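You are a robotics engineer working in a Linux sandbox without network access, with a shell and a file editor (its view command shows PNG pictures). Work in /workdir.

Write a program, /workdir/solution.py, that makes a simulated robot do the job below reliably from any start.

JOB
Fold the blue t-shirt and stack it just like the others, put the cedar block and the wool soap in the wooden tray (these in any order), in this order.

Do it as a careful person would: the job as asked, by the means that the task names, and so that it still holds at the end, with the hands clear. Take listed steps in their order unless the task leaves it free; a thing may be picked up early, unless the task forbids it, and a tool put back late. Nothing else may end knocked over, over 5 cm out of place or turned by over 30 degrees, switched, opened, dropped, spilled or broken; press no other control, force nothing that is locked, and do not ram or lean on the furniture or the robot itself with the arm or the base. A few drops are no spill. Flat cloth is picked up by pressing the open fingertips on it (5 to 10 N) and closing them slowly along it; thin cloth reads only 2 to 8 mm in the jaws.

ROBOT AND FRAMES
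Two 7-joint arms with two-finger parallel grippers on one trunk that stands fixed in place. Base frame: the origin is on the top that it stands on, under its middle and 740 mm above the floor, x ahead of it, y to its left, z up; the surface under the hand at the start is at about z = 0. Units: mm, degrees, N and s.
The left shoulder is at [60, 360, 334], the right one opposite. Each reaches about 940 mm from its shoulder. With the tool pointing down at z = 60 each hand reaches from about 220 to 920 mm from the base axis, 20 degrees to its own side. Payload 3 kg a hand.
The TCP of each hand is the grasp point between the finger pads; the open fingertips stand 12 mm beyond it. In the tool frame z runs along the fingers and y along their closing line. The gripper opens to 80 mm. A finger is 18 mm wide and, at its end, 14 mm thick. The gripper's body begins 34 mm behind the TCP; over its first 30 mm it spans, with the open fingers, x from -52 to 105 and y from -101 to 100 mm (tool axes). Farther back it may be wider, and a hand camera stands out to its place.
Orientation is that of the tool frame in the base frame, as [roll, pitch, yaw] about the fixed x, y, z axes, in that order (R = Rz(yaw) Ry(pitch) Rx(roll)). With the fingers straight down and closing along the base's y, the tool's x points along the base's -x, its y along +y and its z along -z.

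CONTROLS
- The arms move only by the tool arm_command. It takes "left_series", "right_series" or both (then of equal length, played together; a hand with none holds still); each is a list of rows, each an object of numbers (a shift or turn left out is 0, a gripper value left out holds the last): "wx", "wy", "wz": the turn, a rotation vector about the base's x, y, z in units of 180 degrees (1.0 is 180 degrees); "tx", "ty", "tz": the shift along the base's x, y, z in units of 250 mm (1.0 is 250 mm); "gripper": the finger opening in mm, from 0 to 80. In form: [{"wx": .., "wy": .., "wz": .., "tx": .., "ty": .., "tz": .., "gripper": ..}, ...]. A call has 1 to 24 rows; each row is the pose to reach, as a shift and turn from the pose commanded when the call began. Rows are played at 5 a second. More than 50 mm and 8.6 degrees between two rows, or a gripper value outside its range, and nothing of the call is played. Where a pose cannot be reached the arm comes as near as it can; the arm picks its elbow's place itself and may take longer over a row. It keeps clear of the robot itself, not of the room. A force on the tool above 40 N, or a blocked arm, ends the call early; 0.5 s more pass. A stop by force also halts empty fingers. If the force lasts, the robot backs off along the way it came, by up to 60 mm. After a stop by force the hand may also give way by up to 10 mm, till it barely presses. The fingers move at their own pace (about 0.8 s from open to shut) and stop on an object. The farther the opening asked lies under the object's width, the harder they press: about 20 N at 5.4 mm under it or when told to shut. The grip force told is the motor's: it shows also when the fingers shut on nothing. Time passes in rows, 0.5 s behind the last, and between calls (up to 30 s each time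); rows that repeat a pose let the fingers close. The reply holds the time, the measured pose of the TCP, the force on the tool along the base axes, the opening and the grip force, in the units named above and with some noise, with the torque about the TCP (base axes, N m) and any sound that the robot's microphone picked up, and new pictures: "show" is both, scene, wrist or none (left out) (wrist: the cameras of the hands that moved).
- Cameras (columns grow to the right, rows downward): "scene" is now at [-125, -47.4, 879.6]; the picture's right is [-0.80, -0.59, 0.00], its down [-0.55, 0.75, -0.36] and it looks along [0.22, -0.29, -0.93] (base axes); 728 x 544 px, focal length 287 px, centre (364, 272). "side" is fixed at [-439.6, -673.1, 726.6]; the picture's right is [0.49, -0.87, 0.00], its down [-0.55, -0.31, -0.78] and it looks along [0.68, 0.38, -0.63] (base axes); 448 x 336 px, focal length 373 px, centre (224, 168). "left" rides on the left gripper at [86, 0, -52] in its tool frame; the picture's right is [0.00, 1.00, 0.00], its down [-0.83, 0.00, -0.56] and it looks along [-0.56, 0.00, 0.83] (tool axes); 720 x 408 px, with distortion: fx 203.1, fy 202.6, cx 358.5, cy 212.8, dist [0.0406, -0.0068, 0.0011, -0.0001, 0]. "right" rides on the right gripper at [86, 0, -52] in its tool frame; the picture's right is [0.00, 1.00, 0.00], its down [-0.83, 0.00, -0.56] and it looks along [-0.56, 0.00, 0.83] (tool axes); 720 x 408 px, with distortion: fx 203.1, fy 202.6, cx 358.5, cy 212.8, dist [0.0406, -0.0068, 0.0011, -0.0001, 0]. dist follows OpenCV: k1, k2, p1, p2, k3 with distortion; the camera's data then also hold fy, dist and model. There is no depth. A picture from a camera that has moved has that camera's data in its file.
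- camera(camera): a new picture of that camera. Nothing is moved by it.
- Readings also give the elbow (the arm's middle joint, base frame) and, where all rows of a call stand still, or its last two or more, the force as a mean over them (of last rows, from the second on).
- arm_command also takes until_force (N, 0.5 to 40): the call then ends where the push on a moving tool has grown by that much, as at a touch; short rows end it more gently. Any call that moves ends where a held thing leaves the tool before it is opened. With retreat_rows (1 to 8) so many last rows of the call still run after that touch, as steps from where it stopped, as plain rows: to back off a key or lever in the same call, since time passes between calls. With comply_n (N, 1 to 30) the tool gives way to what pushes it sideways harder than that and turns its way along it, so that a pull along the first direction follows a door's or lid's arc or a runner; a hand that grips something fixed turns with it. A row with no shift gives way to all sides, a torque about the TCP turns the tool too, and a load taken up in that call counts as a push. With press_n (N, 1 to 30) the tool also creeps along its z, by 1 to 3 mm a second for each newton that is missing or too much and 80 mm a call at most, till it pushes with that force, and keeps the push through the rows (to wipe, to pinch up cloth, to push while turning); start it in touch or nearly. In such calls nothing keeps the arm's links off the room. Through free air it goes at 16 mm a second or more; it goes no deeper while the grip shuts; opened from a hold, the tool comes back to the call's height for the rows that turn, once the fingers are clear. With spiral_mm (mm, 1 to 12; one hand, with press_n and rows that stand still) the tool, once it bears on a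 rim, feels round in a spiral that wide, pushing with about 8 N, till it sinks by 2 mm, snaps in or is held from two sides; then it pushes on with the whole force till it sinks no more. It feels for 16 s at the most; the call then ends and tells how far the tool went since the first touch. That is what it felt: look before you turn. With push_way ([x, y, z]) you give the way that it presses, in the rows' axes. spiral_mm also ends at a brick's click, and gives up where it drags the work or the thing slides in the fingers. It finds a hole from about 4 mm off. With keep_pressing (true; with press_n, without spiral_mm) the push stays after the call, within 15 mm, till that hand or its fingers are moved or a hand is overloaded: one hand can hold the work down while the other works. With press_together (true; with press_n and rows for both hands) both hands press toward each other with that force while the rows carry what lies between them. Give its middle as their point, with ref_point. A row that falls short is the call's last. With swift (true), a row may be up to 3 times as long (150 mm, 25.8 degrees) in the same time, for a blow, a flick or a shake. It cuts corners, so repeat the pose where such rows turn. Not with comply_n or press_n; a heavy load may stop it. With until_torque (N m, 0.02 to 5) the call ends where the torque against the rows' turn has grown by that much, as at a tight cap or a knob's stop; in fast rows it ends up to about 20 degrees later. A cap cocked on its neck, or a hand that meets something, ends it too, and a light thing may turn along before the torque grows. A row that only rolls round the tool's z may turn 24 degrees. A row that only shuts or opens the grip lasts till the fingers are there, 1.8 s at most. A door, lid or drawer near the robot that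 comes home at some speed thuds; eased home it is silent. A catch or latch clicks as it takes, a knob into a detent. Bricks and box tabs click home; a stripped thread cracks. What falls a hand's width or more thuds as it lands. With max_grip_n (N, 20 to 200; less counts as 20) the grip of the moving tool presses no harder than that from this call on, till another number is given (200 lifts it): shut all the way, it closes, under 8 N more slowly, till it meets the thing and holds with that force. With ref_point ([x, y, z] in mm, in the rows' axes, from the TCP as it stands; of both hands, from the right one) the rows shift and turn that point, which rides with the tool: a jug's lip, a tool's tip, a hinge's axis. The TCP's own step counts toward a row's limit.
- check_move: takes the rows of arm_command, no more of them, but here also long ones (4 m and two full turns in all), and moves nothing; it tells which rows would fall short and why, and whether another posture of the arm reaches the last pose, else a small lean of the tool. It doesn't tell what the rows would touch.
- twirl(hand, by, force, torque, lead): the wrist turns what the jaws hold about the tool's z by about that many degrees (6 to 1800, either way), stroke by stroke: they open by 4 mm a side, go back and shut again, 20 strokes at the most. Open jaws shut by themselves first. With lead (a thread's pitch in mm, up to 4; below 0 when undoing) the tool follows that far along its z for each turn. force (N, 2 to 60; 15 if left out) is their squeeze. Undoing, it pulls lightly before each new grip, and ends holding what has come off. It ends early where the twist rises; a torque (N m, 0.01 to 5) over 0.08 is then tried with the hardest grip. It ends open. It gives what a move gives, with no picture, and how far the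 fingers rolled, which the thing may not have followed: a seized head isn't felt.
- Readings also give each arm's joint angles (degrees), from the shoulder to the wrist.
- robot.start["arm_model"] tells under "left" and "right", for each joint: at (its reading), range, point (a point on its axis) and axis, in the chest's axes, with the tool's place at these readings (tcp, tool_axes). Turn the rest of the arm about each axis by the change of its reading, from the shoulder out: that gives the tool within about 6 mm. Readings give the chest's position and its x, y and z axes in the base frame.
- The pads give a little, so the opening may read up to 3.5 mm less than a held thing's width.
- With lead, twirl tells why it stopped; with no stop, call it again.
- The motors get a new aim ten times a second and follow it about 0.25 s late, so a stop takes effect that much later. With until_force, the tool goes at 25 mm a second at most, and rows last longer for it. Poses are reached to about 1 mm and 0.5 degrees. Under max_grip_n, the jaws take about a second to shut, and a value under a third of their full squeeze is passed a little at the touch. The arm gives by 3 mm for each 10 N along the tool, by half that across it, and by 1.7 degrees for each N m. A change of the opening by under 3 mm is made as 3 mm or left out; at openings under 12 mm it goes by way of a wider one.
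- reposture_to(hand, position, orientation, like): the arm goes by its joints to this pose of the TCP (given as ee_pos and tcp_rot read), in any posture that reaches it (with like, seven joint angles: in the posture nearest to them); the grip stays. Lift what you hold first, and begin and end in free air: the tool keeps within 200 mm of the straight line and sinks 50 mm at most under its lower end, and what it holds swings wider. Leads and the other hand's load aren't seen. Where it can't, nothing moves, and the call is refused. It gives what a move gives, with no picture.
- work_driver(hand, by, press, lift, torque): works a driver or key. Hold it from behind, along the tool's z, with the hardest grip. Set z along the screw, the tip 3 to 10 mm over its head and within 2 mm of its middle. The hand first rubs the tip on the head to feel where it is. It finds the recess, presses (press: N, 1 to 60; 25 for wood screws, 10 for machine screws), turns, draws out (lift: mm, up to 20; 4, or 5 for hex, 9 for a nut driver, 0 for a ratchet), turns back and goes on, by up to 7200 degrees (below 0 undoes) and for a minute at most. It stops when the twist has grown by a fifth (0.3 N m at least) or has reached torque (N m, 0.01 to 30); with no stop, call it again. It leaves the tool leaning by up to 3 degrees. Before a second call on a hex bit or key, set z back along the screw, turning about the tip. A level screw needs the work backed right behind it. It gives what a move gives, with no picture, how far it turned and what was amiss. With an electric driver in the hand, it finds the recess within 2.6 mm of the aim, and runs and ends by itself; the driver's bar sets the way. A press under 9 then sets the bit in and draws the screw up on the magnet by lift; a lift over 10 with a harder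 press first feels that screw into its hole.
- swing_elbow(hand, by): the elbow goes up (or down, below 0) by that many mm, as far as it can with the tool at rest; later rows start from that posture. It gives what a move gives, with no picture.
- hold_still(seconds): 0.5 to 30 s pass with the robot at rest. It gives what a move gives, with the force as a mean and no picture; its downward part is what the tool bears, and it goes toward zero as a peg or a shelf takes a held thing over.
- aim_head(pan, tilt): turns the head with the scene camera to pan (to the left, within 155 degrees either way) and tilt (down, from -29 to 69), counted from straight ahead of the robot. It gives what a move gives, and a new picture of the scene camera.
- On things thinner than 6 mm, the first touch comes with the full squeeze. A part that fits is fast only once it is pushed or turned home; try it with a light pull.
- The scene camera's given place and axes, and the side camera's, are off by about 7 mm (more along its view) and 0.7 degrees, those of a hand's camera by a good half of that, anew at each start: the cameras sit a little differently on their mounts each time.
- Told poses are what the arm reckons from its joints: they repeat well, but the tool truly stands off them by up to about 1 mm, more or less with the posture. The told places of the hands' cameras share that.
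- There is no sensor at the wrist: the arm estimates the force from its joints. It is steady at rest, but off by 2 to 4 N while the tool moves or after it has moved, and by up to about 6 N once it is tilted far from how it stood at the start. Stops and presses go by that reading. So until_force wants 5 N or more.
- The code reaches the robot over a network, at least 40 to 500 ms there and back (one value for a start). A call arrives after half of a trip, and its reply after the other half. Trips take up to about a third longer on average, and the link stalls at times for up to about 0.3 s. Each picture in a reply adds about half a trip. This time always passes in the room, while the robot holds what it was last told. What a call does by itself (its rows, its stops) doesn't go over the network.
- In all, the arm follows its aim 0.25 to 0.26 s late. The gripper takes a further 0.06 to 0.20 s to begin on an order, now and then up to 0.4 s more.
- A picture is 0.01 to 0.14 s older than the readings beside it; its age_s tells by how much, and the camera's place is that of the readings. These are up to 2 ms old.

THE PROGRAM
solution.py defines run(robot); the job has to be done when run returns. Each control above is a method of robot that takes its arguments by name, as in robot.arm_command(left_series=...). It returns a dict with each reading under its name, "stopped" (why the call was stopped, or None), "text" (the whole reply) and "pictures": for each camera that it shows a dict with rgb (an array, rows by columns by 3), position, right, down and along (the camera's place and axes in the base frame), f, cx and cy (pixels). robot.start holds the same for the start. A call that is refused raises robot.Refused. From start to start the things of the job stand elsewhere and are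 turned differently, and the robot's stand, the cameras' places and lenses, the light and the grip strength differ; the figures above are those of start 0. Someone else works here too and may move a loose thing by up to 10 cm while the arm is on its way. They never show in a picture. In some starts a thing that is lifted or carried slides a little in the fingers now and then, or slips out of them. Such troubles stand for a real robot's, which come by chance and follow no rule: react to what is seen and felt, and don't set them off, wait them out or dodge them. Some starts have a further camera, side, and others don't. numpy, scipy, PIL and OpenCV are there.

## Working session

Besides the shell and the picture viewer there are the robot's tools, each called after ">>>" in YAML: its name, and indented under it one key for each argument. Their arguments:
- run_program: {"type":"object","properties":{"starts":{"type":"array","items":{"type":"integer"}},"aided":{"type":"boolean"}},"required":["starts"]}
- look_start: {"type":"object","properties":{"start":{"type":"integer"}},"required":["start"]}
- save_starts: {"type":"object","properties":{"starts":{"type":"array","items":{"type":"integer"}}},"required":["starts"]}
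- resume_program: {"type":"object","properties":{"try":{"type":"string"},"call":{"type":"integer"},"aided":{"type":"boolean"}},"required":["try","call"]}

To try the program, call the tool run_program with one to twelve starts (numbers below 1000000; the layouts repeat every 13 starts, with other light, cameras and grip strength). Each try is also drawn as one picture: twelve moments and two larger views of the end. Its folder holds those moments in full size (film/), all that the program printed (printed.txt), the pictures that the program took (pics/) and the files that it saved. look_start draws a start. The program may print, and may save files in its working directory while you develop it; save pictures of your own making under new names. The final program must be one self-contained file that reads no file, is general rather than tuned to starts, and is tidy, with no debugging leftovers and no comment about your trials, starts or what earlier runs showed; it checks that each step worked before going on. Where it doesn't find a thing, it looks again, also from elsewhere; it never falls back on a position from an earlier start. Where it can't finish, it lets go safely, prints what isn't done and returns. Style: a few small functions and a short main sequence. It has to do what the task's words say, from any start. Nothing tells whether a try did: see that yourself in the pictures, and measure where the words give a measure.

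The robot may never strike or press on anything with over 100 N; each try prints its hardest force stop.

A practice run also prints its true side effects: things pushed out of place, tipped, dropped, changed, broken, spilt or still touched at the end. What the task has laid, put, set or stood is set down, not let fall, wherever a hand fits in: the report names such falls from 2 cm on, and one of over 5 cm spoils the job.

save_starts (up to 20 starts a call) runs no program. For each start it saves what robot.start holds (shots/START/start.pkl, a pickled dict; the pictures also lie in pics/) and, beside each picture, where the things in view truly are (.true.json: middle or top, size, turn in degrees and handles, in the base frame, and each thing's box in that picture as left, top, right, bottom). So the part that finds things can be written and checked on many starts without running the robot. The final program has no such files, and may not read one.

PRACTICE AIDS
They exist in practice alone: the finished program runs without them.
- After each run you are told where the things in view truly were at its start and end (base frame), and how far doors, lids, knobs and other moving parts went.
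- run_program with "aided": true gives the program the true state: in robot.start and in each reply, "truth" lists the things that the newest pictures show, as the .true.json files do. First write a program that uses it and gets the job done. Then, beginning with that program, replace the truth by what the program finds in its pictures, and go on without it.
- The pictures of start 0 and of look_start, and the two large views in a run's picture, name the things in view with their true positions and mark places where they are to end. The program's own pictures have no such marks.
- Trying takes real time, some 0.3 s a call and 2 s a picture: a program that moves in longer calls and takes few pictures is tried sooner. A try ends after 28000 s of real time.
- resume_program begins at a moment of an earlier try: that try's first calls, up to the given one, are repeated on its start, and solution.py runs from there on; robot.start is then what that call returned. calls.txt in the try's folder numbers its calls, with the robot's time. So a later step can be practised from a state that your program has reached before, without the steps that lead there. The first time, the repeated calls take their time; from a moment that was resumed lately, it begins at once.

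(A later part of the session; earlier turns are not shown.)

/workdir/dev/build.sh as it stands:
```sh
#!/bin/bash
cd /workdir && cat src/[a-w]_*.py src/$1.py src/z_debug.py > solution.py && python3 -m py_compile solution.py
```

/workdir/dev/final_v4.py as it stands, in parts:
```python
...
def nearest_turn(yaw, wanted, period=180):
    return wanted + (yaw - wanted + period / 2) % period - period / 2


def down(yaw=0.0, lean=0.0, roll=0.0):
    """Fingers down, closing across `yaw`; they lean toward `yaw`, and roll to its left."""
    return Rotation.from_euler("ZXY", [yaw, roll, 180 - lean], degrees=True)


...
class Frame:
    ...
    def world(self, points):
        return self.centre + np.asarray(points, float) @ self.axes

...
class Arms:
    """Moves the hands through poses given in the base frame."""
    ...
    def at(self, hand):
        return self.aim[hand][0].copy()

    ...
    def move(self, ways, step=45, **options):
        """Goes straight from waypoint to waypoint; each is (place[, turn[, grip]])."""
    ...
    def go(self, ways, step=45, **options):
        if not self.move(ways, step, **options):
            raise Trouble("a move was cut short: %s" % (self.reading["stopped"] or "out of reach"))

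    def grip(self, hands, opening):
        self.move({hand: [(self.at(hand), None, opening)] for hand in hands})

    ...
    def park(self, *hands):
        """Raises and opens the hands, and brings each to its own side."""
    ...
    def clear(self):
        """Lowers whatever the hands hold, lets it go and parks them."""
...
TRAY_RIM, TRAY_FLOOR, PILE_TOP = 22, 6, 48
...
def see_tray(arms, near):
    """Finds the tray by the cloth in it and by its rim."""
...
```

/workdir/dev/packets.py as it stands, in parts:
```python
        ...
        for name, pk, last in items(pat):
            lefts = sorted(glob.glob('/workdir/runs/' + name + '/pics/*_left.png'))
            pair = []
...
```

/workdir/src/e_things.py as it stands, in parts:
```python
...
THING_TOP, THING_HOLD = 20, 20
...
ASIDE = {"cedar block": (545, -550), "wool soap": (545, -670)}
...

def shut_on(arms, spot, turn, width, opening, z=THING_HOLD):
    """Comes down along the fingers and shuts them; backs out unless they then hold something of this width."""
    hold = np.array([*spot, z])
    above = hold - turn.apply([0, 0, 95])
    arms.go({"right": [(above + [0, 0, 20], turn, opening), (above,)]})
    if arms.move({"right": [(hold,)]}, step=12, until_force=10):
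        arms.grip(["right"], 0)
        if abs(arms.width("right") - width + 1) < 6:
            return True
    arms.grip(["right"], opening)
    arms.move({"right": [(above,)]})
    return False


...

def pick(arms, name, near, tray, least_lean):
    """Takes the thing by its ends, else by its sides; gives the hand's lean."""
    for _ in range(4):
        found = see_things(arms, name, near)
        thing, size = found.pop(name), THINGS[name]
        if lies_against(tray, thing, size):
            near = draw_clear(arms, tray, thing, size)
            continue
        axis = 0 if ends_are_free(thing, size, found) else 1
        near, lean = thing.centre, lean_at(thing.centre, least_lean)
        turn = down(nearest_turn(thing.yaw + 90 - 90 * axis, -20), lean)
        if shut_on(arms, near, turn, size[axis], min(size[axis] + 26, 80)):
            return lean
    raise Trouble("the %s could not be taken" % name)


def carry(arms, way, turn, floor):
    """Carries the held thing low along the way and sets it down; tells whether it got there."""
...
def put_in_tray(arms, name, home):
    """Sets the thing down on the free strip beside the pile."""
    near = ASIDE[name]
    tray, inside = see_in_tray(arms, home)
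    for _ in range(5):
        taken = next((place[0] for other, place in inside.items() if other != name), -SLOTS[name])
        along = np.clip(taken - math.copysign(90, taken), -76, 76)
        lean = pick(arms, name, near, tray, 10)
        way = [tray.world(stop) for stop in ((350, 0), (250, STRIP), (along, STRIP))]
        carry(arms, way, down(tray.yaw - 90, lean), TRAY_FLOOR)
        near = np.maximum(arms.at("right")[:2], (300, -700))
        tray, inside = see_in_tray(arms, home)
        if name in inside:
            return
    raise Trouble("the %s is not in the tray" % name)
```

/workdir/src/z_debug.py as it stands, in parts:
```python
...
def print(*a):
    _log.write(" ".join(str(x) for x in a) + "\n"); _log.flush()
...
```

>>> run_program:
  starts: [126,128,130,131]
  aided: true

```text
start 126: the program ran to its end; ended at 137 s after 73 calls; force stops 1, the hardest at 40 N; side effects: none; picture: runs/050_start126/film.png
truly, at the start (base frame, mm): blue tie-dyed t-shirt middle [172.0, -134.0, 32.0], its own corners (two of the hem, then the upper outer ends) [[251.0, -130.0, 1.0], [179.0, -139.0, 1.0], [123.0, -36.0, 1.0], [227.0, -211.0, 1.0]], the middle of its top edge [88.0, -112.0, 5.0], 21% lying open; cedar block middle [289.0, -445.0, 10.0], turned -101.0 degrees; market tray top [106.0, -632.0, 6.0], turned -90.0 degrees; wool soap middle [377.0, -483.0, 10.0], turned -63.0 degrees; folded teal t-shirt middle [103.0, -596.0, 37.0], turned -90.0 degrees; folded purple t-shirt middle [110.0, -595.0, 16.0], turned -91.0 degrees; wooden tray middle [106.0, -632.0, 11.0], turned -90.0 degrees
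truly, at the end (base frame, mm): blue tie-dyed t-shirt middle [172.0, -134.0, 32.0], its own corners (two of the hem, then the upper outer ends) [[251.0, -130.0, 1.0], [179.0, -139.0, 1.0], [123.0, -36.0, 1.0], [227.0, -211.0, 1.0]], the middle of its top edge [88.0, -112.0, 5.0], 21% lying open; cedar block middle [542.0, -549.0, 10.0], turned -90.0 degrees; market tray top [106.0, -632.0, 6.0], turned -90.0 degrees; wool soap middle [542.0, -670.0, 10.0], turned -91.0 degrees

start 128: the program ran to its end; ended at 133 s after 79 calls; force stops 0; side effects: none; picture: runs/050_start128/film.png
truly, at the start (base frame, mm): blue tie-dyed t-shirt middle [172.0, -134.0, 32.0], its own corners (two of the hem, then the upper outer ends) [[251.0, -129.0, 1.0], [179.0, -139.0, 1.0], [123.0, -36.0, 1.0], [227.0, -211.0, 1.0]], the middle of its top edge [88.0, -112.0, 5.0], 21% lying open; cedar block middle [296.0, -445.0, 10.0], turned -100.0 degrees; market tray top [120.0, -632.0, 6.0], turned -88.0 degrees; wool soap middle [378.0, -445.0, 10.0], turned -94.0 degrees; folded teal t-shirt middle [115.0, -596.0, 37.0], turned -87.0 degrees; folded purple t-shirt middle [125.0, -593.0, 16.0], turned -88.0 degrees; wooden tray middle [120.0, -632.0, 11.0], turned -88.0 degrees
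truly, at the end (base frame, mm): blue tie-dyed t-shirt middle [172.0, -134.0, 32.0], its own corners (two of the hem, then the upper outer ends) [[251.0, -129.0, 1.0], [179.0, -139.0, 1.0], [123.0, -36.0, 1.0], [227.0, -211.0, 1.0]], the middle of its top edge [88.0, -112.0, 5.0], 21% lying open; cedar block middle [470.0, -606.0, 10.0], turned -130.0 degrees; market tray top [120.0, -631.0, 6.0], turned -88.0 degrees; wool soap middle [549.0, -670.0, 10.0], turned -91.0 degrees; folded teal t-shirt middle [115.0, -596.0, 37.0], turned -87.0 degrees; folded purple t-shirt middle [124.0, -593.0, 16.0], turned -89.0 degrees; wooden tray middle [120.0, -631.0, 11.0], turned -88.0 degrees

start 130: the program ran to its end; ended at 185 s after 107 calls; force stops 0; side effects: none; picture: runs/050_start130/film.png
truly, at the start (base frame, mm): blue tie-dyed t-shirt middle [172.0, -134.0, 32.0], its own corners (two of the hem, then the upper outer ends) [[251.0, -129.0, 1.0], [179.0, -139.0, 1.0], [123.0, -36.0, 1.0], [227.0, -211.0, 1.0]], the middle of its top edge [88.0, -112.0, 5.0], 21% lying open; cedar block middle [314.0, -477.0, 10.0], turned -116.0 degrees; market tray top [114.0, -621.0, 6.0], turned -86.0 degrees; wool soap middle [376.0, -483.0, 10.0], turned -79.0 degrees
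truly, at the end (base frame, mm): blue tie-dyed t-shirt middle [172.0, -134.0, 32.0], its own corners (two of the hem, then the upper outer ends) [[251.0, -129.0, 1.0], [179.0, -139.0, 1.0], [123.0, -36.0, 1.0], [227.0, -211.0, 1.0]], the middle of its top edge [88.0, -112.0, 5.0], 21% lying open; cedar block middle [269.0, -714.0, 24.0], turned -176.0 degrees; market tray top [114.0, -621.0, 6.0], turned -86.0 degrees; wool soap middle [550.0, -670.0, 10.0], turned -90.0 degrees; folded teal t-shirt middle [108.0, -586.0, 37.0], turned -85.0 degrees; folded purple t-shirt middle [117.0, -581.0, 16.0], turned -87.0 degrees

start 131: the program ran to its end; ended at 144 s after 82 calls; force stops 0; side effects: none; picture: runs/050_start131/film.png
truly, at the start (base frame, mm): blue tie-dyed t-shirt middle [172.0, -134.0, 32.0], its own corners (two of the hem, then the upper outer ends) [[251.0, -129.0, 1.0], [179.0, -139.0, 1.0], [123.0, -36.0, 1.0], [227.0, -211.0, 1.0]], the middle of its top edge [88.0, -112.0, 5.0], 21% lying open; cedar block middle [299.0, -473.0, 10.0], turned -111.0 degrees; market tray top [120.0, -618.0, 6.0], turned -90.0 degrees; wool soap middle [399.0, -484.0, 10.0], turned -97.0 degrees; folded teal t-shirt middle [116.0, -582.0, 37.0], turned -89.0 degrees
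truly, at the end (base frame, mm): blue tie-dyed t-shirt middle [172.0, -134.0, 32.0], its own corners (two of the hem, then the upper outer ends) [[251.0, -129.0, 1.0], [179.0, -139.0, 1.0], [123.0, -36.0, 1.0], [227.0, -211.0, 1.0]], the middle of its top edge [88.0, -112.0, 5.0], 21% lying open; cedar block middle [543.0, -550.0, 10.0], turned -90.0 degrees; market tray top [119.0, -613.0, 6.0], turned -89.0 degrees; wool soap middle [550.0, -670.0, 10.0], turned -85.0 degrees; folded teal t-shirt middle [115.0, -577.0, 37.0], turned -88.0 degrees; folded purple t-shirt middle [124.0, -575.0, 16.0], turned -90.0 degrees
```

```bash
cd /workdir && cp dev/final_v4.py solution.py; for d in runs/050_*; do echo == $d; awk '/^> draw_clear/{f=1} f||/VARIANT|PICKED|FAILED|STOP|SHORT|shut_on|^< carry|Error/{print} /^< draw_clear/{f=0}' $d/log.txt | sed -E 's/ q\[[^]]*\]//g; s/axes=\[\[[^>]*//g; s/the force on the tool //; s/; the commanded pose[^)]*//' | cut -c1-170; done
```

```text
== runs/050_start126
VARIANT 0 wool soap (166, -108)
> shut_on  [377, -485] R 56 80 
< shut_on True
    #16 36  STOP(stopped in row 3 (right hand): changed by as much as was asked) r [273, -744, 36] w55.4 f[1, 2, -1]
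< carry True
> draw_clear  Frame<centre=[106, -636] yaw=0 > Frame<centre=[273, -745] yaw=0 > [56, 36] 
> shut_on  [273, -745] R 36 54 23 
    #26 51   r [309, -733, 111] w54.1 f[2, 2, 1]
    #27 55   r [273, -745, 23] w54.1 f[-1, 2, 0]
    #28 56   r [272, -745, 24] w35.6 f[1, 2, 1]
< shut_on True
    #29 59   r [366, -686, 24] w35.6 f[1, 2, 0]
    #30 60   r [366, -686, 24] w53.6 f[1, 1, 0]
    #31 61   r [366, -686, 151] w53.6 f[1, 2, 0]
< draw_clear [366, -686]
> shut_on  [366, -690] R 56 80 
< shut_on True
PICKED
< carry True
VARIANT 0 cedar block (162, -110)
> shut_on  [288, -449] R 50 76 
< shut_on True
    #56 107  STOP(stopped in row 21 (right hand): passed its limit at 40 N (the readings are from after th) r [394, -696, 50] w49.2 f[1, 2, -1]
    SHORT want [[268, -746, 51]] [[-49, 27, -1, 127, 22, 48, 22]]
    #57 108  STOP(stopped in row 2 (right hand): the arm was blocked) r [395, -696, 45] w49.2 f[1, 2, -2]
< carry False
> shut_on  [392, -701] R 50 76 
< shut_on True
PICKED
    #71 135  STOP(stopped in row 4 (right hand): changed by as much as was asked) r [546, -550, 20] w49.2 f[3, 1, 2]
< carry True
== runs/050_start128
VARIANT 1 wool soap (175, -70)
> shut_on  [376, -443] R 56 80 
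< shut_on True
    #14 28  STOP(stopped in row 8 (right hand): the held thing left the tool) r [455, -518, 50] w8.3 f[0, 0, 1]
    SHORT want [[296, -696, 51]] [[-24, 18, 2, 144, 8, 27, 16]]
< carry False
> shut_on  [427, -487] R 56 80 
    #24 43  STOP(stopped in row 8 (right hand): changed by as much as was asked) r [429, -488, 32] w79.9 f[-1, 1, 4]
< shut_on False
> shut_on  [469, -419] R 56 80 
< shut_on True
PICKED
< carry True
VARIANT 1 cedar block (164, -70)
> shut_on  [294, -446] R 50 76 
< shut_on True
    #51 87  STOP(stopped in row 3 (right hand): changed by as much as was asked) r [286, -696, 36] w49.0 f[0, -1, 2]
< carry True
> draw_clear  Frame<centre=[119, -632] yaw=2 > Frame<centre=[284, -701] yaw=0 > [50, 30] 
> shut_on  [284, -701] R 30 48 23 
    #61 100   r [320, -689, 110] w47.9 f[-1, 0, 1]
    #62 105   r [284, -701, 23] w47.9 f[-1, 0, 2]
    #63 106   r [284, -701, 24] w29.9 f[-1, 0, 3]
< shut_on True
    #64 108   r [381, -673, 24] w29.2 f[-4, -1, -1]
    #65 109   r [381, -673, 24] w48.2 f[-4, -1, -1]
    #66 110   r [380, -673, 150] w48.2 f[-2, 0, 0]
< draw_clear [381, -673]
> shut_on  [379, -675] R 50 76 
< shut_on True
PICKED
    #77 131  STOP(stopped in row 12 (right hand): the held thing left the tool) r [508, -578, 51] w39.2 f[-2, -1, 0]
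    SHORT want [[545, -550, 51]] [[-25, 26, -1, 130, -2, 35, -4]]
< carry False
== runs/050_start130
VARIANT 2 wool soap (168, -103)
> shut_on  [371, -479] R 56 80 
< shut_on True
    #16 35  STOP(stopped in row 3 (right hand): changed by as much as was asked) r [283, -707, 35] w55.3 f[0, 1, 0]
< carry True
> draw_clear  Frame<centre=[109, -616] yaw=4 > Frame<centre=[280, -704] yaw=5 > [56, 36] 
> shut_on  [280, -704] R 36 54 23 
    #26 49   r [315, -690, 111] w54.1 f[-1, 2, -1]
    #27 53   r [281, -705, 24] w54.1 f[0, 2, -3]
    #28 55   r [281, -705, 24] w35.9 f[0, 2, -3]
< shut_on True
    #29 57   r [372, -648, 24] w35.9 f[1, 2, -3]
    #30 58   r [372, -648, 24] w53.7 f[1, 2, -3]
    #31 59   r [372, -648, 151] w53.7 f[1, 1, -2]
< draw_clear [372, -648]
> shut_on  [369, -644] R 56 80 
< shut_on True
PICKED
< carry True
VARIANT 2 cedar block (146, -103)
> shut_on  [310, -473] R 50 76 
< shut_on True
    #57 107  STOP(stopped in row 2 (right hand): changed by as much as was asked) r [262, -708, 42] w49.1 f[-2, 1, 1]
< carry True
> draw_clear  Frame<centre=[109, -616] yaw=4 > Frame<centre=[262, -712] yaw=10 > [50, 30] 
> shut_on  [262, -712] R 30 48 23 
    #67 122   r [296, -693, 110] w47.9 f[-1, 1, -1]
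    #68 126  STOP(stopped in row 8 (right hand): changed by as much as was asked) r [268, -708, 37] w47.9 f[2, 1, 0]
    #69 127   r [268, -708, 37] w47.9 f[1, 1, 0]
    #70 128   r [296, -694, 110] w47.9 f[2, 0, -3]
< shut_on False
< draw_clear [295, -694]
> draw_clear  Frame<centre=[109, -616] yaw=4 > Frame<centre=[262, -712] yaw=10 > [50, 30] 
> shut_on  [262, -712] R 30 48 23 
    #78 138   r [296, -693, 110] w47.9 f[0, 1, -1]
    #79 142  STOP(stopped in row 8 (right hand): changed by as much as was asked) r [268, -708, 36] w47.9 f[1, 4, -1]
    #80 143   r [268, -708, 37] w47.9 f[1, 3, -1]
    #81 144   r [295, -694, 111] w47.9 f[1, 2, -4]
< shut_on False
< draw_clear [295, -693]
> draw_clear  Frame<centre=[109, -616] yaw=4 > Frame<centre=[262, -713] yaw=10 > [50, 30] 
> shut_on  [262, -713] R 30 48 23 
    #89 155   r [295, -695, 110] w47.9 f[1, 1, -3]
    #90 159  STOP(stopped in row 8 (right hand): changed by as much as was asked) r [267, -710, 37] w47.9 f[1, 2, -2]
    #91 160   r [267, -710, 37] w47.9 f[1, 3, -2]
    #92 161   r [296, -695, 110] w47.9 f[1, 0, -4]
< shut_on False
< draw_clear [295, -695]
> draw_clear  Frame<centre=[109, -616] yaw=4 > Frame<centre=[262, -713] yaw=15 > [50, 30] 
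> shut_on  [262, -713] R 30 48 23 
    #100 172   r [294, -691, 110] w47.9 f[1, 2, -2]
    #101 176  STOP(stopped in row 8 (right hand): changed by as much as was asked) r [268, -709, 38] w47.9 f[1, 2, -2]
    #102 177   r [268, -709, 38] w47.9 f[1, 2, -2]
    #103 178   r [294, -691, 110] w47.9 f[1, 1, -1]
< shut_on False
< draw_clear [293, -692]
FAILED the cedar block could not be taken
== runs/050_start131
VARIANT 3 wool soap (150, -103)
> shut_on  [394, -484] R 56 80 
< shut_on True
    #14 28  STOP(stopped in row 8 (right hand): the held thing left the tool) r [450, -525, 50] w7.3 f[-1, 0, -1]
    SHORT want [[267, -718, 51]] [[-25, 18, 1, 145, 10, 26, 20]]
< carry False
> shut_on  [421, -506] R 56 80 
< shut_on True
PICKED
< carry True
VARIANT 3 cedar block (170, -95)
> shut_on  [296, -473] R 50 76 
< shut_on True
    #42 75  STOP(stopped in row 3 (right hand): changed by as much as was asked) r [287, -710, 36] w49.3 f[1, -2, 2]
< carry True
> draw_clear  Frame<centre=[116, -618] yaw=1 > Frame<centre=[279, -712] yaw=155 > [50, 30] 
> shut_on  [279, -712] R 30 48 23 
    #52 90   r [316, -715, 110] w47.9 f[-2, 0, -2]
    #53 94  STOP(stopped in row 8 (right hand): changed by as much as was asked) r [280, -712, 26] w47.9 f[0, -4, 0]
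    #54 95   r [280, -712, 26] w47.9 f[0, -4, -1]
    #55 96   r [316, -716, 110] w47.9 f[1, -2, -2]
< shut_on False
< draw_clear [316, -716]
> draw_clear  Frame<centre=[116, -618] yaw=1 > Frame<centre=[279, -713] yaw=160 > [50, 30] 
> shut_on  [279, -713] R 30 48 23 
    #63 107   r [317, -712, 110] w47.9 f[0, -4, 0]
    #64 111   r [280, -712, 25] w47.9 f[0, 0, 2]
    #65 113   r [280, -713, 26] w29.0 f[-1, -1, 8]
< shut_on True
    #66 115   r [377, -662, 26] w29.0 f[-4, -3, 4]
    #67 116   r [377, -663, 26] w47.9 f[-1, -3, -1]
    #68 118   r [375, -662, 151] w47.9 f[-1, -2, -1]
< draw_clear [376, -663]
> shut_on  [378, -668] R 50 76 
< shut_on True
PICKED
    #80 142  STOP(stopped in row 4 (right hand): changed by as much as was asked) r [545, -550, 20] w49.3 f[-1, -4, 1]
< carry True
```

```bash
cd /workdir && python3 - <<'E'
p='src/e_things.py'; s=open(p).read()
def sub(a,b):
    global s
    assert s.count(a)==1,a; s=s.replace(a,b)
a=s.index('def shut_on'); b=s.index('def pick(')
s=s[:a]+'''def shut_on(arms, spot, turn, width, opening, highest=THING_HOLD + 3):
    """Comes down along the fingers and shuts them; backs out unless they then hold something of this width."""
    hold = np.array([*spot, THING_HOLD])
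    above = hold - turn.apply([0, 0, 95])
    arms.go({"right": [(above + [0, 0, 20], turn, opening), (above,)]})
    arms.move({"right": [(hold,)]}, step=12, until_force=10)
    if arms.at("right")[2] < highest:
        arms.grip(["right"], 0)
        if abs(arms.width("right") - width + 1) < 6:
            return True
    arms.grip(["right"], opening)
    arms.move({"right": [(above,)]})
    return False


def draw_clear(arms, tray, thing, size):
    """Grips the thing along the tray's wall, tilted away from the pile and the side wall, and moves it off."""
    yaw = nearest_turn(thing.yaw, tray.yaw, 90)
    width, turn = size[round((yaw - thing.yaw) / 90 + 1) % 2], down(yaw, -22, -8)
    if shut_on(arms, thing.centre + 6 * tray.axes[0], turn, width, width + 18, THING_HOLD + TRAY_RIM):
        carry(arms, [tray.world((260, -50))], turn, 0)
    return arms.at("right")[:2]


'''+s[b:]
sub('''        lean = pick(arms, name, near, tray, 10)
''','''        pick(arms, name, near, tray, TRAY_LEAN)
''')
sub('down(tray.yaw - 90, lean), TRAY_FLOOR)','down(tray.yaw - 90, -TRAY_LEAN), TRAY_FLOOR)')
sub('''SLOTS = ''','''TRAY_LEAN = 10                      # the lean at which the hand clears both the pile and the side wall
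SLOTS = ''')
open(p,'w').write(s)
E
cat src/[a-w]_*.py > dev/final_v4.py
cat > src/y_exp.py <<'E'

TRACED = "see_tray pick carry draw_clear shut_on see_in_tray put_in_tray"
LIMIT = 330


def run(robot):
    arms = Arms(robot)
    arms.park("right", "left")
    tray = see_tray(arms, (150, -620))
    x, y = tray.centre
    k = 0 if x < 107.5 else 1 if y < -626 else 2 if tray.yaw > 2.5 else 3
    name, spot, floor, yaw = [("wool soap", (150, -103), 12, -90), ("wool soap", (166, -100), 0, -90),
                              ("cedar block", (146, -103), 12, -90), ("cedar block", (138, -103), 16, -90)][k]
    print("VARIANT", k, name, spot)
    near = (380, -470)
    for _ in range(3):
        pick(arms, name, near, tray, 10)
        if carry(arms, [(480, -560), tray.world((250, spot[1])), tray.world(spot)], down(tray.yaw + yaw, -10), floor):
            break
        near = arms.at("right")[:2]
    ASIDE[name] = (300, -700)
    put_in_tray(arms, name, tray.centre)
    print("PICKED and put")
    arms.clear()
E
dev/build.sh y_exp
```

```text
(no output)
```

>>> run_program:
  starts: [126,128,130,131]
  aided: true

```text
start 126: the program ran to its end; ended at 122 s after 62 calls; force stops 0; side effects: none; picture: runs/051_start126/film.png
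truly, at the start (base frame, mm): blue tie-dyed t-shirt middle [172.0, -134.0, 32.0], its own corners (two of the hem, then the upper outer ends) [[251.0, -130.0, 1.0], [179.0, -139.0, 1.0], [123.0, -36.0, 1.0], [227.0, -211.0, 1.0]], the middle of its top edge [88.0, -112.0, 5.0], 21% lying open; cedar block middle [289.0, -445.0, 10.0], turned -101.0 degrees; market tray top [106.0, -632.0, 6.0], turned -90.0 degrees; wool soap middle [377.0, -483.0, 10.0], turned -63.0 degrees; folded teal t-shirt middle [103.0, -596.0, 37.0], turned -90.0 degrees; folded purple t-shirt middle [110.0, -595.0, 16.0], turned -91.0 degrees; wooden tray middle [106.0, -632.0, 11.0], turned -90.0 degrees
truly, at the end (base frame, mm): blue tie-dyed t-shirt middle [172.0, -134.0, 32.0], its own corners (two of the hem, then the upper outer ends) [[251.0, -130.0, 1.0], [179.0, -139.0, 1.0], [123.0, -36.0, 1.0], [227.0, -211.0, 1.0]], the middle of its top edge [88.0, -112.0, 5.0], 21% lying open; cedar block middle [289.0, -445.0, 10.0], turned -101.0 degrees; market tray top [106.0, -632.0, 6.0], turned -90.0 degrees; wool soap middle [151.0, -734.0, 16.0], turned -180.0 degrees; folded teal t-shirt middle [103.0, -596.0, 37.0], turned -90.0 degrees; folded purple t-shirt middle [110.0, -595.0, 16.0], turned -91.0 degrees

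start 128: the program ran to its end; ended at 122 s after 62 calls; force stops 0; side effects: none; picture: runs/051_start128/film.png
truly, at the start (base frame, mm): blue tie-dyed t-shirt middle [172.0, -134.0, 32.0], its own corners (two of the hem, then the upper outer ends) [[251.0, -129.0, 1.0], [179.0, -139.0, 1.0], [123.0, -36.0, 1.0], [227.0, -211.0, 1.0]], the middle of its top edge [88.0, -112.0, 5.0], 21% lying open; cedar block middle [296.0, -445.0, 10.0], turned -100.0 degrees; market tray top [120.0, -632.0, 6.0], turned -88.0 degrees; wool soap middle [378.0, -445.0, 10.0], turned -94.0 degrees; folded teal t-shirt middle [115.0, -596.0, 37.0], turned -87.0 degrees; folded purple t-shirt middle [125.0, -593.0, 16.0], turned -88.0 degrees; wooden tray middle [120.0, -632.0, 11.0], turned -88.0 degrees
truly, at the end (base frame, mm): blue tie-dyed t-shirt middle [172.0, -134.0, 32.0], its own corners (two of the hem, then the upper outer ends) [[251.0, -129.0, 1.0], [179.0, -139.0, 1.0], [123.0, -36.0, 1.0], [227.0, -211.0, 1.0]], the middle of its top edge [88.0, -112.0, 5.0], 21% lying open; cedar block middle [296.0, -445.0, 10.0], turned -100.0 degrees; market tray top [120.0, -631.0, 6.0], turned -88.0 degrees; wool soap middle [167.0, -735.0, 16.0], turned -178.0 degrees; folded teal t-shirt middle [115.0, -596.0, 37.0], turned -87.0 degrees; folded purple t-shirt middle [125.0, -593.0, 16.0], turned -89.0 degrees

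start 130: the program ran to its end; ended at 121 s after 62 calls; force stops 0; side effects: none; picture: runs/051_start130/film.png
truly, at the start (base frame, mm): blue tie-dyed t-shirt middle [172.0, -134.0, 32.0], its own corners (two of the hem, then the upper outer ends) [[251.0, -129.0, 1.0], [179.0, -139.0, 1.0], [123.0, -36.0, 1.0], [227.0, -211.0, 1.0]], the middle of its top edge [88.0, -112.0, 5.0], 21% lying open; cedar block middle [314.0, -477.0, 10.0], turned -116.0 degrees; market tray top [114.0, -621.0, 6.0], turned -86.0 degrees; wool soap middle [376.0, -483.0, 10.0], turned -79.0 degrees
truly, at the end (base frame, mm): blue tie-dyed t-shirt middle [172.0, -134.0, 32.0], its own corners (two of the hem, then the upper outer ends) [[251.0, -129.0, 1.0], [179.0, -139.0, 1.0], [123.0, -36.0, 1.0], [227.0, -211.0, 1.0]], the middle of its top edge [88.0, -112.0, 5.0], 21% lying open; cedar block middle [72.0, -727.0, 16.0], turned -176.0 degrees; market tray top [109.0, -621.0, 6.0], turned -87.0 degrees; wool soap middle [376.0, -483.0, 10.0], turned -79.0 degrees; folded teal t-shirt middle [104.0, -586.0, 37.0], turned -86.0 degrees; folded purple t-shirt middle [113.0, -581.0, 16.0], turned -87.0 degrees

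start 131: the program ran to its end; ended at 138 s after 74 calls; force stops 0; side effects: none; picture: runs/051_start131/film.png
truly, at the start (base frame, mm): blue tie-dyed t-shirt middle [172.0, -134.0, 32.0], its own corners (two of the hem, then the upper outer ends) [[251.0, -129.0, 1.0], [179.0, -139.0, 1.0], [123.0, -36.0, 1.0], [227.0, -211.0, 1.0]], the middle of its top edge [88.0, -112.0, 5.0], 21% lying open; cedar block middle [299.0, -473.0, 10.0], turned -111.0 degrees; market tray top [120.0, -618.0, 6.0], turned -90.0 degrees; wool soap middle [399.0, -484.0, 10.0], turned -97.0 degrees; folded teal t-shirt middle [116.0, -582.0, 37.0], turned -89.0 degrees
truly, at the end (base frame, mm): blue tie-dyed t-shirt middle [172.0, -134.0, 32.0], its own corners (two of the hem, then the upper outer ends) [[251.0, -129.0, 1.0], [179.0, -139.0, 1.0], [123.0, -36.0, 1.0], [227.0, -211.0, 1.0]], the middle of its top edge [88.0, -112.0, 5.0], 21% lying open; cedar block middle [73.0, -722.0, 16.0], turned -179.0 degrees; market tray top [120.0, -618.0, 6.0], turned -90.0 degrees; wool soap middle [399.0, -484.0, 10.0], turned -97.0 degrees; folded teal t-shirt middle [116.0, -582.0, 37.0], turned -89.0 degrees; folded purple t-shirt middle [124.0, -580.0, 16.0], turned -90.0 degrees
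```

```bash
cd /workdir && cp dev/final_v4.py solution.py; for d in runs/051_*; do echo == $d; awk '/^> draw_clear/{f=1} f||/VARIANT|PICKED|FAILED|TROUBLE|STOP|SHORT|shut_on|^< carry|^< see_in|Error/{print} /^< draw_clear/{f=0}' $d/log.txt | sed -E 's/ q\[[^]]*\]//g; s/axes=\[\[[^>]*//g; s/the force on the tool //; s/; the commanded pose[^)]*//' | cut -c1-170; done
```

```text
== runs/051_start126
VARIANT 0 wool soap (150, -103)
> shut_on  [377, -485] R 56 80 
< shut_on True
    #16 36  STOP(stopped in row 2 (right hand): changed by as much as was asked) r [255, -739, 42] w55.4 f[1, 3, -1]
< carry True
< see_in_tray (Frame<centre=[106, -634] yaw=0 >,{})
> draw_clear  Frame<centre=[106, -634] yaw=0 > Frame<centre=[261, -744] yaw=5 > [56, 36] 
> shut_on  [267, -744] R 36 54 42 
    #32 62   r [301, -729, 108] w53.6 f[3, 2, 0]
    #33 66   r [266, -744, 20] w53.6 f[0, 3, 0]
    #34 68   r [266, -744, 20] w37.5 f[0, 2, -1]
< shut_on True
> carry  ([366, -684]) R 0 
    #35 70   r [365, -684, 51] w37.5 f[0, 1, -1]
    #36 72   r [365, -684, 20] w37.5 f[3, 1, -1]
    #37 73   r [365, -684, 20] w53.6 f[3, 1, 0]
    #38 74   r [365, -684, 151] w53.6 f[2, 1, -1]
< carry True
< draw_clear [366, -684]
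> shut_on  [352, -687] R 56 80 
< shut_on True
< carry True
< see_in_tray (Frame<centre=[106, -634] yaw=0 >,{wool soap:[46, -102]})
PICKED and put
== runs/051_start128
VARIANT 1 wool soap (166, -100)
> shut_on  [376, -444] R 56 80 
< shut_on True
    #16 33  STOP(stopped in row 4 (right hand): changed by as much as was asked) r [288, -726, 35] w55.4 f[-1, 0, 0]
< carry True
< see_in_tray (Frame<centre=[118, -633] yaw=2 >,{})
> draw_clear  Frame<centre=[118, -633] yaw=2 > Frame<centre=[288, -726] yaw=0 > [56, 36] 
> shut_on  [294, -725] R 36 54 42 
    #32 63   r [330, -713, 108] w54.0 f[-3, 0, 0]
    #33 68   r [294, -724, 20] w54.0 f[-2, 1, 1]
    #34 69   r [294, -724, 20] w36.4 f[-1, -1, 1]
< shut_on True
> carry  ([379, -674]) R 0 
    #35 71   r [380, -673, 51] w36.4 f[-3, -1, 1]
    #36 73   r [379, -674, 21] w36.4 f[-2, 1, 0]
    #37 74   r [379, -674, 20] w52.2 f[-2, 1, 1]
    #38 75   r [379, -673, 151] w52.2 f[-1, 0, 0]
< carry True
< draw_clear [379, -674]
> shut_on  [373, -674] R 56 80 
< shut_on True
    #50 100  STOP(stopped in row 3 (right hand): changed by as much as was asked) r [166, -734, 31] w55.1 f[0, -1, 1]
< carry True
< see_in_tray (Frame<centre=[118, -631] yaw=2 >,{wool soap:[44, -103]})
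PICKED and put
== runs/051_start130
VARIANT 2 cedar block (146, -103)
> shut_on  [308, -474] R 50 76 
< shut_on True
    #15 33  STOP(stopped in row 2 (right hand): changed by as much as was asked) r [262, -708, 43] w49.3 f[-1, 1, 0]
< carry True
< see_in_tray (Frame<centre=[109, -616] yaw=4 >,{})
> draw_clear  Frame<centre=[109, -616] yaw=4 > Frame<centre=[261, -715] yaw=10 > [50, 30] 
> shut_on  [267, -715] R 30 48 42 
    #31 60   r [300, -696, 107] w47.9 f[1, 3, -1]
    #32 64   r [268, -714, 20] w47.9 f[2, 2, -1]
    #33 66   r [267, -714, 20] w29.6 f[2, 2, -2]
< shut_on True
> carry  ([372, -648]) R 0 
    #34 68   r [372, -648, 50] w29.6 f[2, 2, -3]
    #35 70   r [372, -648, 20] w29.6 f[0, 2, 2]
    #36 70   r [372, -648, 20] w45.6 f[0, 2, -1]
    #37 72   r [372, -648, 150] w45.6 f[0, 3, -2]
< carry True
< draw_clear [372, -648]
> shut_on  [363, -646] R 50 76 
< shut_on True
< carry True
< see_in_tray (Frame<centre=[103, -616] yaw=3 >,{cedar block:[-39, -102]})
PICKED and put
== runs/051_start131
VARIANT 3 cedar block (138, -103)
> shut_on  [296, -474] R 50 76 
< shut_on True
    #15 32  STOP(stopped in row 2 (right hand): changed by as much as was asked) r [255, -719, 44] w49.3 f[0, -2, 0]
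< carry True
< see_in_tray (Frame<centre=[116, -617] yaw=1 >,{})
> draw_clear  Frame<centre=[116, -617] yaw=1 > Frame<centre=[242, -734] yaw=85 > [50, 30] 
> shut_on  [247, -734] R 50 68 42 
    #31 59   r [285, -725, 108] w67.9 f[0, -2, 1]
    #32 63  STOP(stopped in row 7 (right hand): changed by as much as was asked) r [256, -732, 40] w67.9 f[1, -1, 2]
    #33 64   r [256, -732, 40] w29.4 f[0, 0, 1]
    #34 65   r [256, -732, 40] w68.2 f[0, 0, 0]
    #35 66   r [285, -725, 108] w68.2 f[-1, -3, 0]
< shut_on False
< draw_clear [284, -725]
> draw_clear  Frame<centre=[116, -617] yaw=1 > Frame<centre=[263, -739] yaw=15 > [50, 30] 
> shut_on  [269, -739] R 30 48 42 
    #43 77   r [300, -717, 107] w47.9 f[0, 0, -1]
    #44 81  STOP(stopped in row 8 (right hand): changed by as much as was asked) r [275, -734, 36] w47.9 f[1, -1, 0]
    #45 82   r [275, -734, 37] w29.7 f[-1, -2, 1]
< shut_on True
> carry  ([377, -663]) R 0 
    #46 84   r [377, -663, 50] w29.7 f[-2, -2, 0]
    #47 85  STOP(stopped in row 3 (right hand): changed by as much as was asked) r [377, -663, 37] w29.7 f[0, -2, 2]
    #48 86   r [377, -663, 37] w45.5 f[0, -2, 0]
    #49 88   r [377, -663, 150] w45.5 f[0, -2, -2]
< carry True
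< draw_clear [377, -663]
> shut_on  [358, -675] R 50 76 
< shut_on True
    #62 114  STOP(stopped in row 3 (right hand): changed by as much as was asked) r [73, -722, 26] w49.3 f[2, -1, 1]
< carry True
< see_in_tray (Frame<centre=[117, -618] yaw=1 >,{cedar block:[-49, -102]})
PICKED and put
```

```bash
cd /workdir && cat src/[a-w]_*.py > solution.py && cp solution.py dev/final_v4.py && python3 -m py_compile solution.py && (python3 -m pyflakes solution.py 2>/dev/null; awk 'length>120' solution.py; sed -n '/^THINGS/,$p' solution.py) ; sed -i "s#lefts = sorted(glob.glob('/workdir/runs/' + name + '/pics/\*_left.png'))#lefts = sorted(glob.glob('/workdir/runs/' + name + '/pics/*_left.png'), key=lambda p: int(p.split('/')[-1].split('_')[0]))#; s#pk = \[p for p in lefts.*#pk = []#" dev/packets.py && python3 dev/packets.py 'runs/048_*'
```

```text
THINGS = {"cedar block": np.array([50, 30]), "wool soap": np.array([56, 36])}
LEAST_SCORE = {"cedar block": 0.38, "wool soap": 0.56}
THING_TOP, THING_HOLD = 20, 20
STRIP, STRIP_REACH = -103, (129, 41)    # where across the tray the free strip beside the pile runs; half its size
TRAY_LEAN = 10                      # the lean at which the hand clears both the pile and the side wall
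SLOTS = {"cedar block": -45, "wool soap": 45}
ASIDE = {"cedar block": (545, -550), "wool soap": (545, -670)}


def things_in(picture, near, reach, floor=0, tint=1.12):
    """The things that lie within reach of a place."""
    view = View(picture, floor + THING_TOP - 2, around(near, np.add(reach, 70)), 1.5, around(near, reach))
    within = (np.abs(view.xy - near) < reach).all(axis=2) & (view.xy[..., 1] > TABLE[2] + 20)
    colours = {"cedar block": view.is_cedar(), "wool soap": view.is_soap(tint)}
    found = {name: view.match(colours[name] * within, size, 20, 8, np.arange(0, 180, 5))
             for name, size in THINGS.items()}
    return {name: frame for name, (score, frame) in found.items() if score > LEAST_SCORE[name]}


def lean_at(spot, least):
    """The nearer to its base the right hand works, the more it has to lean."""
    return np.interp(length(np.subtract(spot, BASES["right"])), (170, 320), (-40, -least))


def see_things(arms, name, near):
    """Finds the named thing, then looks at it from close above; gives all that this look shows."""
    for place in (near, (400, -480), (550, -650), (400, -300), (330, -660)):
        arms.park("right")
        for z, reach in ((260, 190), (130, 120), (130, 120)):
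            lean = lean_at(place, 14)
            x = min(place[0] - z * math.tan(math.radians(lean + 14)), 600)
            found = things_in(arms.look("right", [x, max(place[1], -700), z], lean), place, reach)
            if name not in found:
                break
            if z == 130 and length(found[name].centre - place) < 20:
                return found
            place = found[name].centre
    raise Trouble("the %s is not in sight" % name)


def ends_are_free(thing, size, others):
    """Whether neither the other thing nor the arm's base keeps the fingers from the thing's ends."""
    tips = thing.world([(size[0] / 2 + 18, 0), (-size[0] / 2 - 18, 0)])
    base = np.abs(thing.local(BASES["right"]))
    return (length(base) > 245 or base[1] > base[0]) and not any(
        (np.abs(frame.local(tips)) < THINGS[name] / 2 + 14).all(axis=1).any() for name, frame in others.items())


def lies_against(tray, thing, size):
    """Whether the thing lies before the tray, so near that a finger would land on the tray."""
    tips = tray.local(thing.world([(size[0] / 2 + 20, 0), (-size[0] / 2 - 20, 0)]))
    return (tray.local(thing.centre)[0] > TRAY_INSIDE[0] / 2 - 10
            and (np.abs(tips) < TRAY_INSIDE / 2 + 18).all(axis=1).any())


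def shut_on(arms, spot, turn, width, opening, highest=THING_HOLD + 3):
    """Comes down along the fingers and shuts them; backs out unless they then hold something of this width."""
    hold = np.array([*spot, THING_HOLD])
    above = hold - turn.apply([0, 0, 95])
    arms.go({"right": [(above + [0, 0, 20], turn, opening), (above,)]})
    arms.move({"right": [(hold,)]}, step=12, until_force=10)
    if arms.at("right")[2] < highest:
        arms.grip(["right"], 0)
        if abs(arms.width("right") - width + 1) < 6:
            return True
    arms.grip(["right"], opening)
    arms.move({"right": [(above,)]})
    return False


def draw_clear(arms, tray, thing, size):
    """Grips the thing along the tray's wall, tilted away from the pile and the side wall, and moves it off."""
    yaw = nearest_turn(thing.yaw, tray.yaw, 90)
    width, turn = size[round((yaw - thing.yaw) / 90 + 1) % 2], down(yaw, -22, -8)
    if shut_on(arms, thing.centre + 6 * tray.axes[0], turn, width, width + 18, THING_HOLD + TRAY_RIM):
        carry(arms, [tray.world((260, -50))], turn, 0)
    return arms.at("right")[:2]


def pick(arms, name, near, tray, least_lean):
    """Takes the thing by its ends, else by its sides; gives the hand's lean."""
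    for _ in range(4):
        found = see_things(arms, name, near)
        thing, size = found.pop(name), THINGS[name]
        if lies_against(tray, thing, size):
            near = draw_clear(arms, tray, thing, size)
            continue
        axis = 0 if ends_are_free(thing, size, found) else 1
        near, lean = thing.centre, lean_at(thing.centre, least_lean)
        turn = down(nearest_turn(thing.yaw + 90 - 90 * axis, -20), lean)
        if shut_on(arms, near, turn, size[axis], min(size[axis] + 26, 80)):
            return lean
    raise Trouble("the %s could not be taken" % name)


def carry(arms, way, turn, floor):
    """Carries the held thing low along the way and sets it down; tells whether it got there."""
    width, z = arms.width("right"), THING_HOLD + TRAY_RIM + 9
    arrived = arms.move({"right": [([*arms.at("right")[:2], z],), *(([*stop, z], turn) for stop in way)]}, step=25)
    held = arms.width("right") > width - 5
    if held:
        arms.move({"right": [([*arms.at("right")[:2], floor + THING_HOLD],)]}, step=10, until_force=7)
    arms.grip(["right"], min(width + 16, 80))
    arms.move({"right": [([*arms.at("right")[:2], 150],)]})
    return arrived and held


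def set_aside(arms, name, tray):
    """Takes the thing out of the tray's way."""
    near = (380, -470)
    for _ in range(5):
        lean = pick(arms, name, near, tray, 7)
        if carry(arms, [ASIDE[name]], down(0, lean), 0):
            return
        near = arms.at("right")[:2]
    raise Trouble("the %s could not be moved" % name)


def see_in_tray(arms, home):
    """Gives the tray's frame, and where in it the things lie that are on the free strip."""
    tray = see_tray(arms, home)
    picture = arms.look("right", [*tray.world((70, -50)), 220], -14)
    found = things_in(picture, tray.world((0, STRIP)), STRIP_REACH, TRAY_FLOOR, tint=1.33)
    return tray, {name: tray.local(frame.centre) for name, frame in found.items()}


def put_in_tray(arms, name, home):
    """Sets the thing down on the free strip beside the pile."""
    near = ASIDE[name]
    tray, inside = see_in_tray(arms, home)
    for _ in range(5):
        taken = next((place[0] for other, place in inside.items() if other != name), -SLOTS[name])
        along = np.clip(taken - math.copysign(90, taken), -76, 76)
        pick(arms, name, near, tray, TRAY_LEAN)
        way = [tray.world(stop) for stop in ((350, 0), (250, STRIP), (along, STRIP))]
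        carry(arms, way, down(tray.yaw - 90, -TRAY_LEAN), TRAY_FLOOR)
        near = np.maximum(arms.at("right")[:2], (300, -700))
        tray, inside = see_in_tray(arms, home)
        if name in inside:
            return
    raise Trouble("the %s is not in the tray" % name)


# ---------------------------------------------------------------- the job

def persist(tries, step, arms, *arguments):
    """Repeats a step till it works."""
    for _ in range(tries - 1):
        try:
            return step(arms, *arguments)
        except Trouble:
            arms.clear()
    return step(arms, *arguments)


def fold_and_stack(arms):
    """Gives the place where the tray then stands."""
    persist(10, fold, arms)
    tray = see_tray(arms, (150, -620))
    for name in reversed(THINGS):
        persist(2, set_aside, arms, name, tray)
    x, y = tray.centre
    home = np.array([x, y + np.clip(TRAY_Y_MIN - y, -15, 36)])
    for _ in range(3):
        if stack_in_tray(arms, home):
            return home
        arms.park("right")
        trail(arms, "left", 1)
        persist(10, fold, arms)
    raise Trouble("the shirt does not lie squarely on the pile")


def run(robot):
    arms = Arms(robot)
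    to_do = ["fold and stack the blue t-shirt", *("put the %s in the tray" % name for name in THINGS)]
    try:
        home = fold_and_stack(arms)
        to_do.pop(0)
        for name in THINGS:
            persist(2, put_in_tray, arms, name, home)
            to_do.pop(0)
    except Trouble as trouble:
        print("Not done, because %s: %s." % (trouble, "; ".join(to_do)))
    with contextlib.suppress(Trouble):
        arms.clear()
```

View /workdir/dev/packets.png

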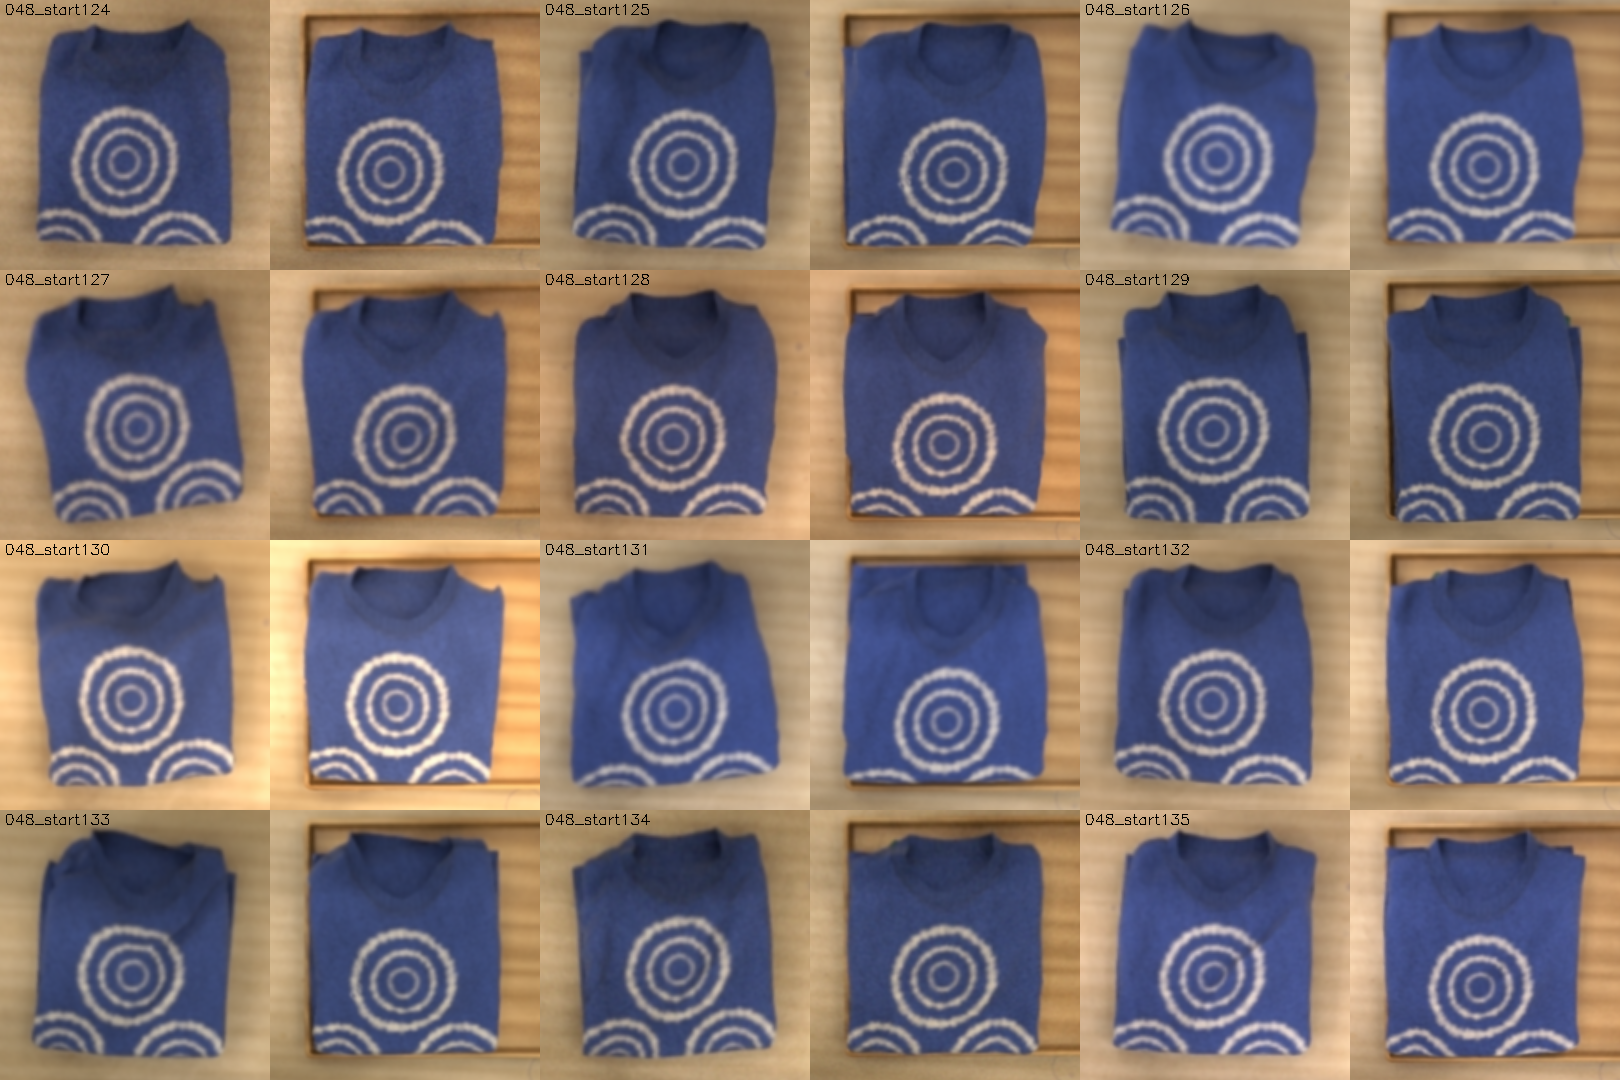

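>>> run_program:
  starts: [136,137]
  aided: false

```text
start 136: the program ran to its end; ended at 619 s after 281 calls; force stops 0; side effects: none; picture: runs/052_start136/film.png
truly, at the start (base frame, mm): blue tie-dyed t-shirt middle [172.0, -134.0, 32.0], its own corners (two of the hem, then the upper outer ends) [[251.0, -129.0, 1.0], [179.0, -139.0, 1.0], [123.0, -36.0, 1.0], [227.0, -211.0, 1.0]], the middle of its top edge [88.0, -112.0, 5.0], 21% lying open; cedar block middle [302.0, -465.0, 10.0], turned -86.0 degrees; market tray top [117.0, -648.0, 6.0], turned -90.0 degrees; wool soap middle [366.0, -440.0, 10.0], turned -105.0 degrees
truly, at the end (base frame, mm): blue tie-dyed t-shirt middle [107.0, -598.0, 60.0], its own corners (two of the hem, then the upper outer ends) [[181.0, -578.0, 61.0], [190.0, -650.0, 58.0], [106.0, -631.0, 61.0], [117.0, -600.0, 65.0]], the middle of its top edge [230.0, -606.0, 49.0], 30% lying open; cedar block middle [72.0, -733.0, 16.0], turned 180.0 degrees; market tray top [118.0, -632.0, 6.0], turned -90.0 degrees; wool soap middle [163.0, -732.0, 16.0], turned 179.0 degrees; folded teal t-shirt middle [114.0, -597.0, 37.0], turned -90.0 degrees; folded purple t-shirt middle [122.0, -595.0, 16.0], turned -91.0 degrees

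start 137: the program ran to its end; ended at 1887 s after 800 calls; force stops 0; side effects: none; picture: runs/052_start137/film.png
truly, at the start (base frame, mm): blue tie-dyed t-shirt middle [172.0, -134.0, 32.0], its own corners (two of the hem, then the upper outer ends) [[251.0, -129.0, 1.0], [179.0, -139.0, 1.0], [123.0, -36.0, 1.0], [227.0, -211.0, 1.0]], the middle of its top edge [88.0, -112.0, 5.0], 21% lying open; cedar block middle [311.0, -452.0, 10.0], turned -83.0 degrees; wool soap middle [376.0, -474.0, 10.0], turned -95.0 degrees
truly, at the end (base frame, mm): blue tie-dyed t-shirt middle [103.0, -586.0, 59.0], its own corners (two of the hem, then the upper outer ends) [[194.0, -550.0, 56.0], [172.0, -618.0, 61.0], [135.0, -542.0, 56.0], [126.0, -617.0, 60.0]], the middle of its top edge [223.0, -598.0, 50.0], 30% lying open; cedar block middle [63.0, -733.0, 16.0], turned 180.0 degrees; market tray top [115.0, -623.0, 6.0], turned -91.0 degrees; wool soap middle [150.0, -732.0, 16.0], turned 179.0 degrees; folded teal t-shirt middle [111.0, -587.0, 37.0], turned -90.0 degrees; folded purple t-shirt middle [119.0, -586.0, 16.0], turned -91.0 degrees
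```

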